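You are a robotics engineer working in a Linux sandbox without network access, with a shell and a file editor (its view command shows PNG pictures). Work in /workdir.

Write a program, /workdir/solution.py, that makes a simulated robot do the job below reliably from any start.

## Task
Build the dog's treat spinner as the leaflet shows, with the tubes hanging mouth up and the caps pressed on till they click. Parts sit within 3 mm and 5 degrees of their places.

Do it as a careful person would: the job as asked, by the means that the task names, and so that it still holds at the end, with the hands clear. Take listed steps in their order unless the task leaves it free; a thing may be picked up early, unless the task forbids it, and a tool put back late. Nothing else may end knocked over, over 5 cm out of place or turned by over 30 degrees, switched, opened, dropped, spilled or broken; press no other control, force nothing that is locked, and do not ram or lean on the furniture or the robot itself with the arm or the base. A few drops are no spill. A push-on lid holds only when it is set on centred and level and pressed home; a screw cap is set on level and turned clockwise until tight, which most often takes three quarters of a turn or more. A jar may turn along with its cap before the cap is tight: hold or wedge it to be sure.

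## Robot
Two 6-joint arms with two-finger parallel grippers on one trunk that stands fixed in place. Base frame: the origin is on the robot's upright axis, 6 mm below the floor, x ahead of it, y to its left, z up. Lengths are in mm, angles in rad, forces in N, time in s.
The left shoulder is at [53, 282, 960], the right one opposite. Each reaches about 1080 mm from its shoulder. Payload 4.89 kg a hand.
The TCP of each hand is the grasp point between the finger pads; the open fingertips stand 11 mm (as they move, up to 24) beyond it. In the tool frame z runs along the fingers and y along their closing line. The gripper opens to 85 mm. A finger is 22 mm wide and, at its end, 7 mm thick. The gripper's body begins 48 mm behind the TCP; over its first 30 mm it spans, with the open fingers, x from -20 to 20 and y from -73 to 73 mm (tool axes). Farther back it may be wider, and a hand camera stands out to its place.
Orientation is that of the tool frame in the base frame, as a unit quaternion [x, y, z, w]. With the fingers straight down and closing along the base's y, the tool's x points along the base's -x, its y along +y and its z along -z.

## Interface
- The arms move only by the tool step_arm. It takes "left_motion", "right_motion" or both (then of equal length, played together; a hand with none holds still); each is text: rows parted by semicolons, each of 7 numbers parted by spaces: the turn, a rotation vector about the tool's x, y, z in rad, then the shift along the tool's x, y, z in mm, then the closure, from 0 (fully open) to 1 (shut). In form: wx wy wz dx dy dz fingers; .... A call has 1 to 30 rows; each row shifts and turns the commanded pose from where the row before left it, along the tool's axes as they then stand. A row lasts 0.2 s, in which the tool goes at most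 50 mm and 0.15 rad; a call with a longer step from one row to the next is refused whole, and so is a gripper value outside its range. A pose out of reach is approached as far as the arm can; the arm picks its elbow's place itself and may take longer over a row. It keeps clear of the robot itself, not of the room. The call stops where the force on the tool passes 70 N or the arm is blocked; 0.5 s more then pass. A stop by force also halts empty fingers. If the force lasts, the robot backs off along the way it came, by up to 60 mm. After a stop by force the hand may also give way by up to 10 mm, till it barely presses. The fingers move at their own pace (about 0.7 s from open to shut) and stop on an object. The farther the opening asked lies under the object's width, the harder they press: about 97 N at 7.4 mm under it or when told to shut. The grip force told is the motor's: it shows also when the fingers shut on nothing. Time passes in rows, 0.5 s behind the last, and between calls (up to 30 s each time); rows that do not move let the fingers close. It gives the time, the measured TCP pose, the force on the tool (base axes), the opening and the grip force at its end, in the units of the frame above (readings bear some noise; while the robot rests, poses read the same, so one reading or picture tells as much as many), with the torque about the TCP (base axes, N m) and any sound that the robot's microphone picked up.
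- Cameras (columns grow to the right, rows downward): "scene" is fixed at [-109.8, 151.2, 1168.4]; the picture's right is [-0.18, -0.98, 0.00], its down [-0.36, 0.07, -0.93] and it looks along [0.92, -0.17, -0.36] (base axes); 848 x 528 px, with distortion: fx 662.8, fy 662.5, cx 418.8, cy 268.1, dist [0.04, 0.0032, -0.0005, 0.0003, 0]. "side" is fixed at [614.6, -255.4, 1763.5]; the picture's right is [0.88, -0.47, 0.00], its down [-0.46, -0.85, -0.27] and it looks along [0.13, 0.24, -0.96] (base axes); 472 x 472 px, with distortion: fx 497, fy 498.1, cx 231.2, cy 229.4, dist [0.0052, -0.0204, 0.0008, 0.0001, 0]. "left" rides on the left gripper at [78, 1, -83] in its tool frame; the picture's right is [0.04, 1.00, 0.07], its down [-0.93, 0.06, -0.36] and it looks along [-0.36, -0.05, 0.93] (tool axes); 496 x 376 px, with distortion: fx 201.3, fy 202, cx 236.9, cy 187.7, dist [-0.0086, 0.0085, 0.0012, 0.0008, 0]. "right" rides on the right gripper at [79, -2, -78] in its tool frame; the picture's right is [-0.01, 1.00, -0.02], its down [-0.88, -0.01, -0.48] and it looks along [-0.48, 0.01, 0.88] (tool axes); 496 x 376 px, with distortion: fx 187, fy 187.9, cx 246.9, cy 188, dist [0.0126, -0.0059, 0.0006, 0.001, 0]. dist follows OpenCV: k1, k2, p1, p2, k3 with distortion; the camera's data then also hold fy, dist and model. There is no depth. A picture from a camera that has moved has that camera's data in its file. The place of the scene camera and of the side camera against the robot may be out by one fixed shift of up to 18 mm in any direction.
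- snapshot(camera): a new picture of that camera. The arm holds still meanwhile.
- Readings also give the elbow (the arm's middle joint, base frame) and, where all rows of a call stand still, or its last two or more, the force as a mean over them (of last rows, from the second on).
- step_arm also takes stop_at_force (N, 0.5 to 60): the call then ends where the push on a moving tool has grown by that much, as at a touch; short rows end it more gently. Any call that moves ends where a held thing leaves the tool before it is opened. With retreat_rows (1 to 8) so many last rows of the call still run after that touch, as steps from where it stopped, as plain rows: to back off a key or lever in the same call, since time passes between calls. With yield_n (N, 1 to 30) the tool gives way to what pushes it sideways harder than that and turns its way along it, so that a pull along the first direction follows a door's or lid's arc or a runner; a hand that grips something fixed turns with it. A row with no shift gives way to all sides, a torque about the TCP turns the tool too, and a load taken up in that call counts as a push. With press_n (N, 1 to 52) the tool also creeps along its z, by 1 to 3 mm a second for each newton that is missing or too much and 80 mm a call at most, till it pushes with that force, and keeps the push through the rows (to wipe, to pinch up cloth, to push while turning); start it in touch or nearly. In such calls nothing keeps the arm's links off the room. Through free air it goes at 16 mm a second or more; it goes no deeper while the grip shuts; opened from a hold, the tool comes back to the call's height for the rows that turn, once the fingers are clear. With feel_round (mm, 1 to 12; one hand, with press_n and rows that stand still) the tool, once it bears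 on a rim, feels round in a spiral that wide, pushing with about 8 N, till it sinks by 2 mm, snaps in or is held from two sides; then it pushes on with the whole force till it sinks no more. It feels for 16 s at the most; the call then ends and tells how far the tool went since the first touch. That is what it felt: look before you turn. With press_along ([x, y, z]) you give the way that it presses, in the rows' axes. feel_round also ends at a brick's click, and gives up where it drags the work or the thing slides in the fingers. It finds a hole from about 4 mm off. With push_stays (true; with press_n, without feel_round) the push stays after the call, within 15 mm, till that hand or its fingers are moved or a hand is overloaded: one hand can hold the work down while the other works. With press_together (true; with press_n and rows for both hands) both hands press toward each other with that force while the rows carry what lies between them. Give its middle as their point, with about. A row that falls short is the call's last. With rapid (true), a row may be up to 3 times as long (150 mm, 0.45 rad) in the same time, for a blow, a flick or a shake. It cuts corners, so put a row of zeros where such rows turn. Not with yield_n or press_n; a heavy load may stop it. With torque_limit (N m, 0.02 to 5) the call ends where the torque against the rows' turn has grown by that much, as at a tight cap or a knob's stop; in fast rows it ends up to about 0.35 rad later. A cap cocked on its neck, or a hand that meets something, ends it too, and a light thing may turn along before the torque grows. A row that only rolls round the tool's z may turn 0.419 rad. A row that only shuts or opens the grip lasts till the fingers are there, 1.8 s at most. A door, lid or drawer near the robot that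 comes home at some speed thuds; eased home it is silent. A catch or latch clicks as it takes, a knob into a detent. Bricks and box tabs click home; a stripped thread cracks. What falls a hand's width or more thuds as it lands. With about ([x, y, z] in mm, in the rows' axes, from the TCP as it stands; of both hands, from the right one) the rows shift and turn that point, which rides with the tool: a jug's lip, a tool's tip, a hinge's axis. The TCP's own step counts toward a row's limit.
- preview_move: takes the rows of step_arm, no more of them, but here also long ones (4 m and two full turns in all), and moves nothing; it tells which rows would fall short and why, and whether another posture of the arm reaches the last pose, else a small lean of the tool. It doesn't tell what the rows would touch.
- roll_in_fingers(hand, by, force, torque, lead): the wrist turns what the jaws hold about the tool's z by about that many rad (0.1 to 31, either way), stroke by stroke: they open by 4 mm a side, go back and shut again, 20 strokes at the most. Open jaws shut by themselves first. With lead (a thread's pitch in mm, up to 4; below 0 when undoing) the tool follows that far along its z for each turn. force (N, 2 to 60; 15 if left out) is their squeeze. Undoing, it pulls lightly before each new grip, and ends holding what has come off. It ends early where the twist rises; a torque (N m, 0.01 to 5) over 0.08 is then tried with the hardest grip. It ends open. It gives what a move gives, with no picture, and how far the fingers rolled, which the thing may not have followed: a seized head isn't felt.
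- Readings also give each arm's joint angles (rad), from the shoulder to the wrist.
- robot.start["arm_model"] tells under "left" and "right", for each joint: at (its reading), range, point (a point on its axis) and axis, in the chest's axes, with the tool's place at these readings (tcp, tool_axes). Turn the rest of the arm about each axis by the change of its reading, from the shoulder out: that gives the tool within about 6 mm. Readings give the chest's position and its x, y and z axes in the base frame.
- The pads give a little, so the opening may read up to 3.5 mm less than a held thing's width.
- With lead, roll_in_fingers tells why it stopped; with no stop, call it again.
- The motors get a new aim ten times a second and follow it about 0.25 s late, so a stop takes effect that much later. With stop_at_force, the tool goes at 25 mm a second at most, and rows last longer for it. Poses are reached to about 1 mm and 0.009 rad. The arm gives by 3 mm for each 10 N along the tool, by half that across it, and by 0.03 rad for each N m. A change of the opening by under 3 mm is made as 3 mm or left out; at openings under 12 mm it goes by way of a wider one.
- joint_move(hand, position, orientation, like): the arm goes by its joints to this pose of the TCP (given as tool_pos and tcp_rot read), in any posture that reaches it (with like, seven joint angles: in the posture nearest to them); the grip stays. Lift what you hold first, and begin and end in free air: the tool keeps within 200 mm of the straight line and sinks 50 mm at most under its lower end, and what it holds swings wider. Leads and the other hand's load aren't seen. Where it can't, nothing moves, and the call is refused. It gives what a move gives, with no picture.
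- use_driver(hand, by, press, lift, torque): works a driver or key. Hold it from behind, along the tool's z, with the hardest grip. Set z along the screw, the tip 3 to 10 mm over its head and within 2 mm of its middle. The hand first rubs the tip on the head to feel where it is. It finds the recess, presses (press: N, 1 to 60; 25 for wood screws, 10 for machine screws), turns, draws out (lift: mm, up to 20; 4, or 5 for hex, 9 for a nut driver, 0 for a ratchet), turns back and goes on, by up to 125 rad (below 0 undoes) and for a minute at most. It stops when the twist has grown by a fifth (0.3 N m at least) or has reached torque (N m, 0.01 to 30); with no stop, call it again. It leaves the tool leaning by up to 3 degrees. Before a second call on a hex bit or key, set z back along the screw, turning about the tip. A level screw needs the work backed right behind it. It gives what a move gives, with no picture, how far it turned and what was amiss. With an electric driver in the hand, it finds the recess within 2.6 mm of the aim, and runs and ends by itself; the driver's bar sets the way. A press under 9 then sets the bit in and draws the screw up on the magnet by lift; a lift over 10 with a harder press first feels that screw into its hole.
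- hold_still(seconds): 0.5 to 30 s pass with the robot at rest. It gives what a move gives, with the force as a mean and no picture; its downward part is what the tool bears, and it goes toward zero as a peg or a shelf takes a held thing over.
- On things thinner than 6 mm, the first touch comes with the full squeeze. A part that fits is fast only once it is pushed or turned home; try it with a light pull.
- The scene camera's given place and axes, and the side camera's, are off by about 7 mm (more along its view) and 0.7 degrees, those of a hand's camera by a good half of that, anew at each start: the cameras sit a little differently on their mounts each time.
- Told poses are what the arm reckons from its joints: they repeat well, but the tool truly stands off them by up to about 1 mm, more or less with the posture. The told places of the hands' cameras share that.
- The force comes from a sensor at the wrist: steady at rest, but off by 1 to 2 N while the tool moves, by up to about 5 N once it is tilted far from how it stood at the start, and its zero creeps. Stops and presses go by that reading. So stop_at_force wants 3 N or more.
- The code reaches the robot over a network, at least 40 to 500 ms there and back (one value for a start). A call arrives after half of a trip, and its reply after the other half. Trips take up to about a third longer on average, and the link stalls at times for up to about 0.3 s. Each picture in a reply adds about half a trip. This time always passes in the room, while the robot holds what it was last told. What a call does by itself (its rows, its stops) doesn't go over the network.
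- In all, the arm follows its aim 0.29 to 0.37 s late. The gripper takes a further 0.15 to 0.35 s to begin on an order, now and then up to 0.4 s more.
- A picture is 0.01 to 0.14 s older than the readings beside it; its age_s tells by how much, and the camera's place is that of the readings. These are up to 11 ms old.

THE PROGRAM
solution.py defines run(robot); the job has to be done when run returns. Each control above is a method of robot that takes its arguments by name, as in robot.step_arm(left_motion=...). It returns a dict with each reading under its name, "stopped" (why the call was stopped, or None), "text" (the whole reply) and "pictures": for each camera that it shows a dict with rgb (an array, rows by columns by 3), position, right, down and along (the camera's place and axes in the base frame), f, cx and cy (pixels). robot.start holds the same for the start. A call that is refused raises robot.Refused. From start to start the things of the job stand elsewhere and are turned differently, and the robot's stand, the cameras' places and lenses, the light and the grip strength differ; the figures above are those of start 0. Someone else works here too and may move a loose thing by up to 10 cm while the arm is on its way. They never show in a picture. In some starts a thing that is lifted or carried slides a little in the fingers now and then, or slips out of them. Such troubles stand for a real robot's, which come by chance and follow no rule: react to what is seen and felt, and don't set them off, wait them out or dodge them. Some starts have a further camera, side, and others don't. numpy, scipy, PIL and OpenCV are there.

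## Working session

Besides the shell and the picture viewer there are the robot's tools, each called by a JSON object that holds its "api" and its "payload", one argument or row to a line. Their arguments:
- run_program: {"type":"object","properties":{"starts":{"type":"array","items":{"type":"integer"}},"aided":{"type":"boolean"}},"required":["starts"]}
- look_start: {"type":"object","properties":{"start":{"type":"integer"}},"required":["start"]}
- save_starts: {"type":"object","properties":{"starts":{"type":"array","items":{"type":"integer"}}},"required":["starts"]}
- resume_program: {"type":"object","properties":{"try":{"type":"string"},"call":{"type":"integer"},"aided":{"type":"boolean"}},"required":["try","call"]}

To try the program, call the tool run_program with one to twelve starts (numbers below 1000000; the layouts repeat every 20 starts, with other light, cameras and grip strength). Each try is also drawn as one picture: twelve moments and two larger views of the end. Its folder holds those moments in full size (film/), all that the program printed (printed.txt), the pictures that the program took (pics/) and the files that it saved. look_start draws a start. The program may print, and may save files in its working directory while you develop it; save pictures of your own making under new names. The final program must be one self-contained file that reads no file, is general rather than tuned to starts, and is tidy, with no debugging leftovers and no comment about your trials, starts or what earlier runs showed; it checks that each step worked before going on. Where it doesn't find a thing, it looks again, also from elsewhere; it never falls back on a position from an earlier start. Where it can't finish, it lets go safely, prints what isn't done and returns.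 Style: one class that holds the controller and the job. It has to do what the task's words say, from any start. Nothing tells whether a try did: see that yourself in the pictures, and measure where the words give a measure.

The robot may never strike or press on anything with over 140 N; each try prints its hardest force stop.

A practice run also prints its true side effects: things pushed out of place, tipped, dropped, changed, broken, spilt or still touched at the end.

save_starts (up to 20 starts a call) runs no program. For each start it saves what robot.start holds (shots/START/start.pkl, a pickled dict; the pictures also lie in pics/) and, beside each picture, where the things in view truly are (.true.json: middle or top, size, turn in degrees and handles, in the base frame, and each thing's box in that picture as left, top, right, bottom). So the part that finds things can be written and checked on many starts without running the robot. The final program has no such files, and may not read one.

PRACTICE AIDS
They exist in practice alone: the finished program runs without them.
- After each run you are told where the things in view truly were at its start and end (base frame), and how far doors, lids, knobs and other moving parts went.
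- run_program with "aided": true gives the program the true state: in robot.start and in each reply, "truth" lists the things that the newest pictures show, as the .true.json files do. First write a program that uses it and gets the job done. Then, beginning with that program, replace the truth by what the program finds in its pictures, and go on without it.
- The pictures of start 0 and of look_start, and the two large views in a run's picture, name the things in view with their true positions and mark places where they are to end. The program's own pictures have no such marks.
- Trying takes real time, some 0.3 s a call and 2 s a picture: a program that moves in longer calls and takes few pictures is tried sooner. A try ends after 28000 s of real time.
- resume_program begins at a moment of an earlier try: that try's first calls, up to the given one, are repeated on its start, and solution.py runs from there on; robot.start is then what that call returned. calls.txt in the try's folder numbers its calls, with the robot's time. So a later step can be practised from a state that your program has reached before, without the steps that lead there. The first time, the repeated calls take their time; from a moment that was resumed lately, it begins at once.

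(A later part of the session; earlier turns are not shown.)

View /tmp/s2.png

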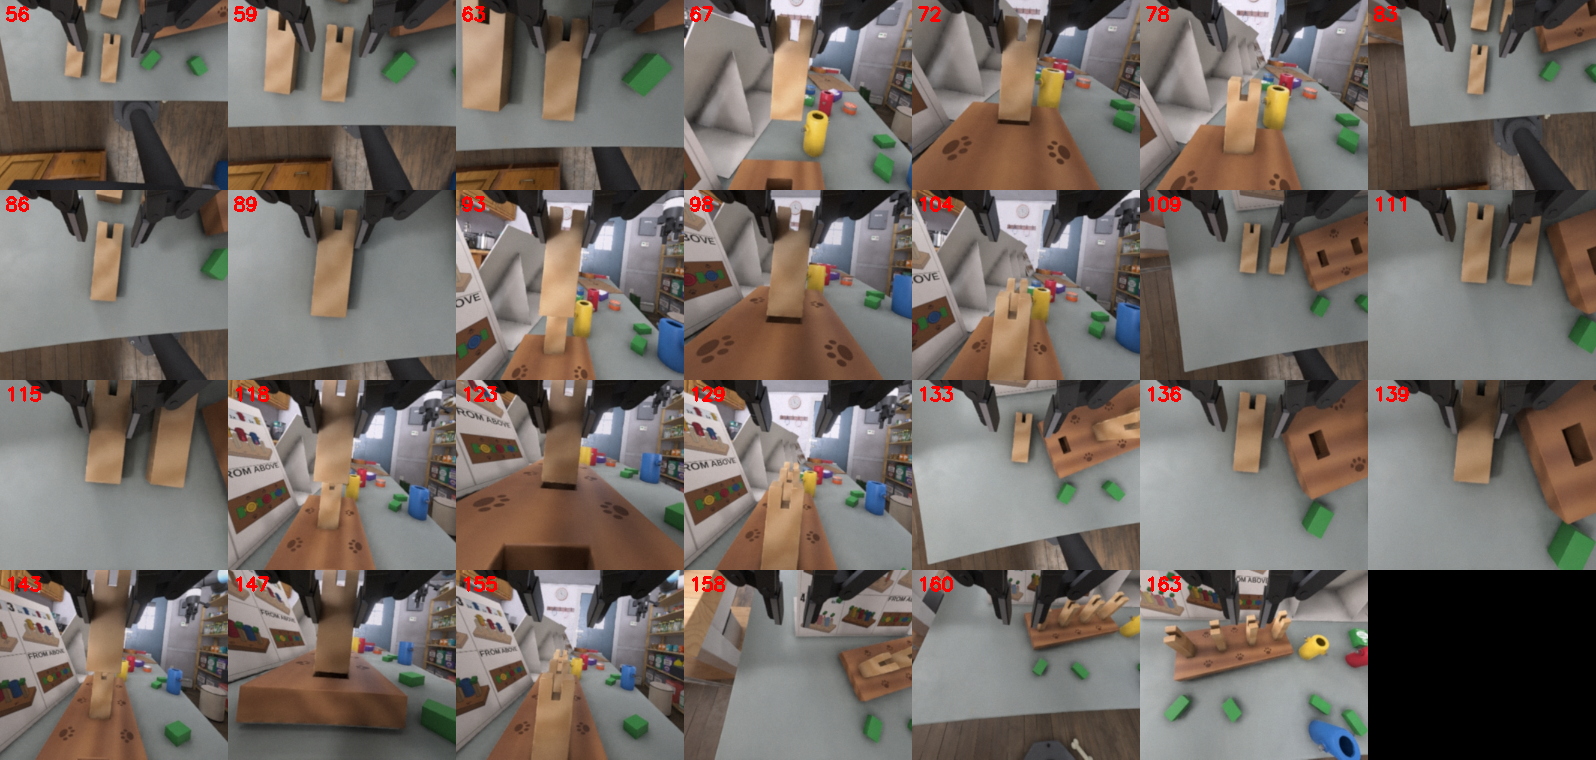

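```bash
cd /workdir && cmp solution.py runs/029_start219/solution.py && cmp solution.py dev/final_027.py && echo "solution.py is the tested file"
```

```text
solution.py is the tested file
```

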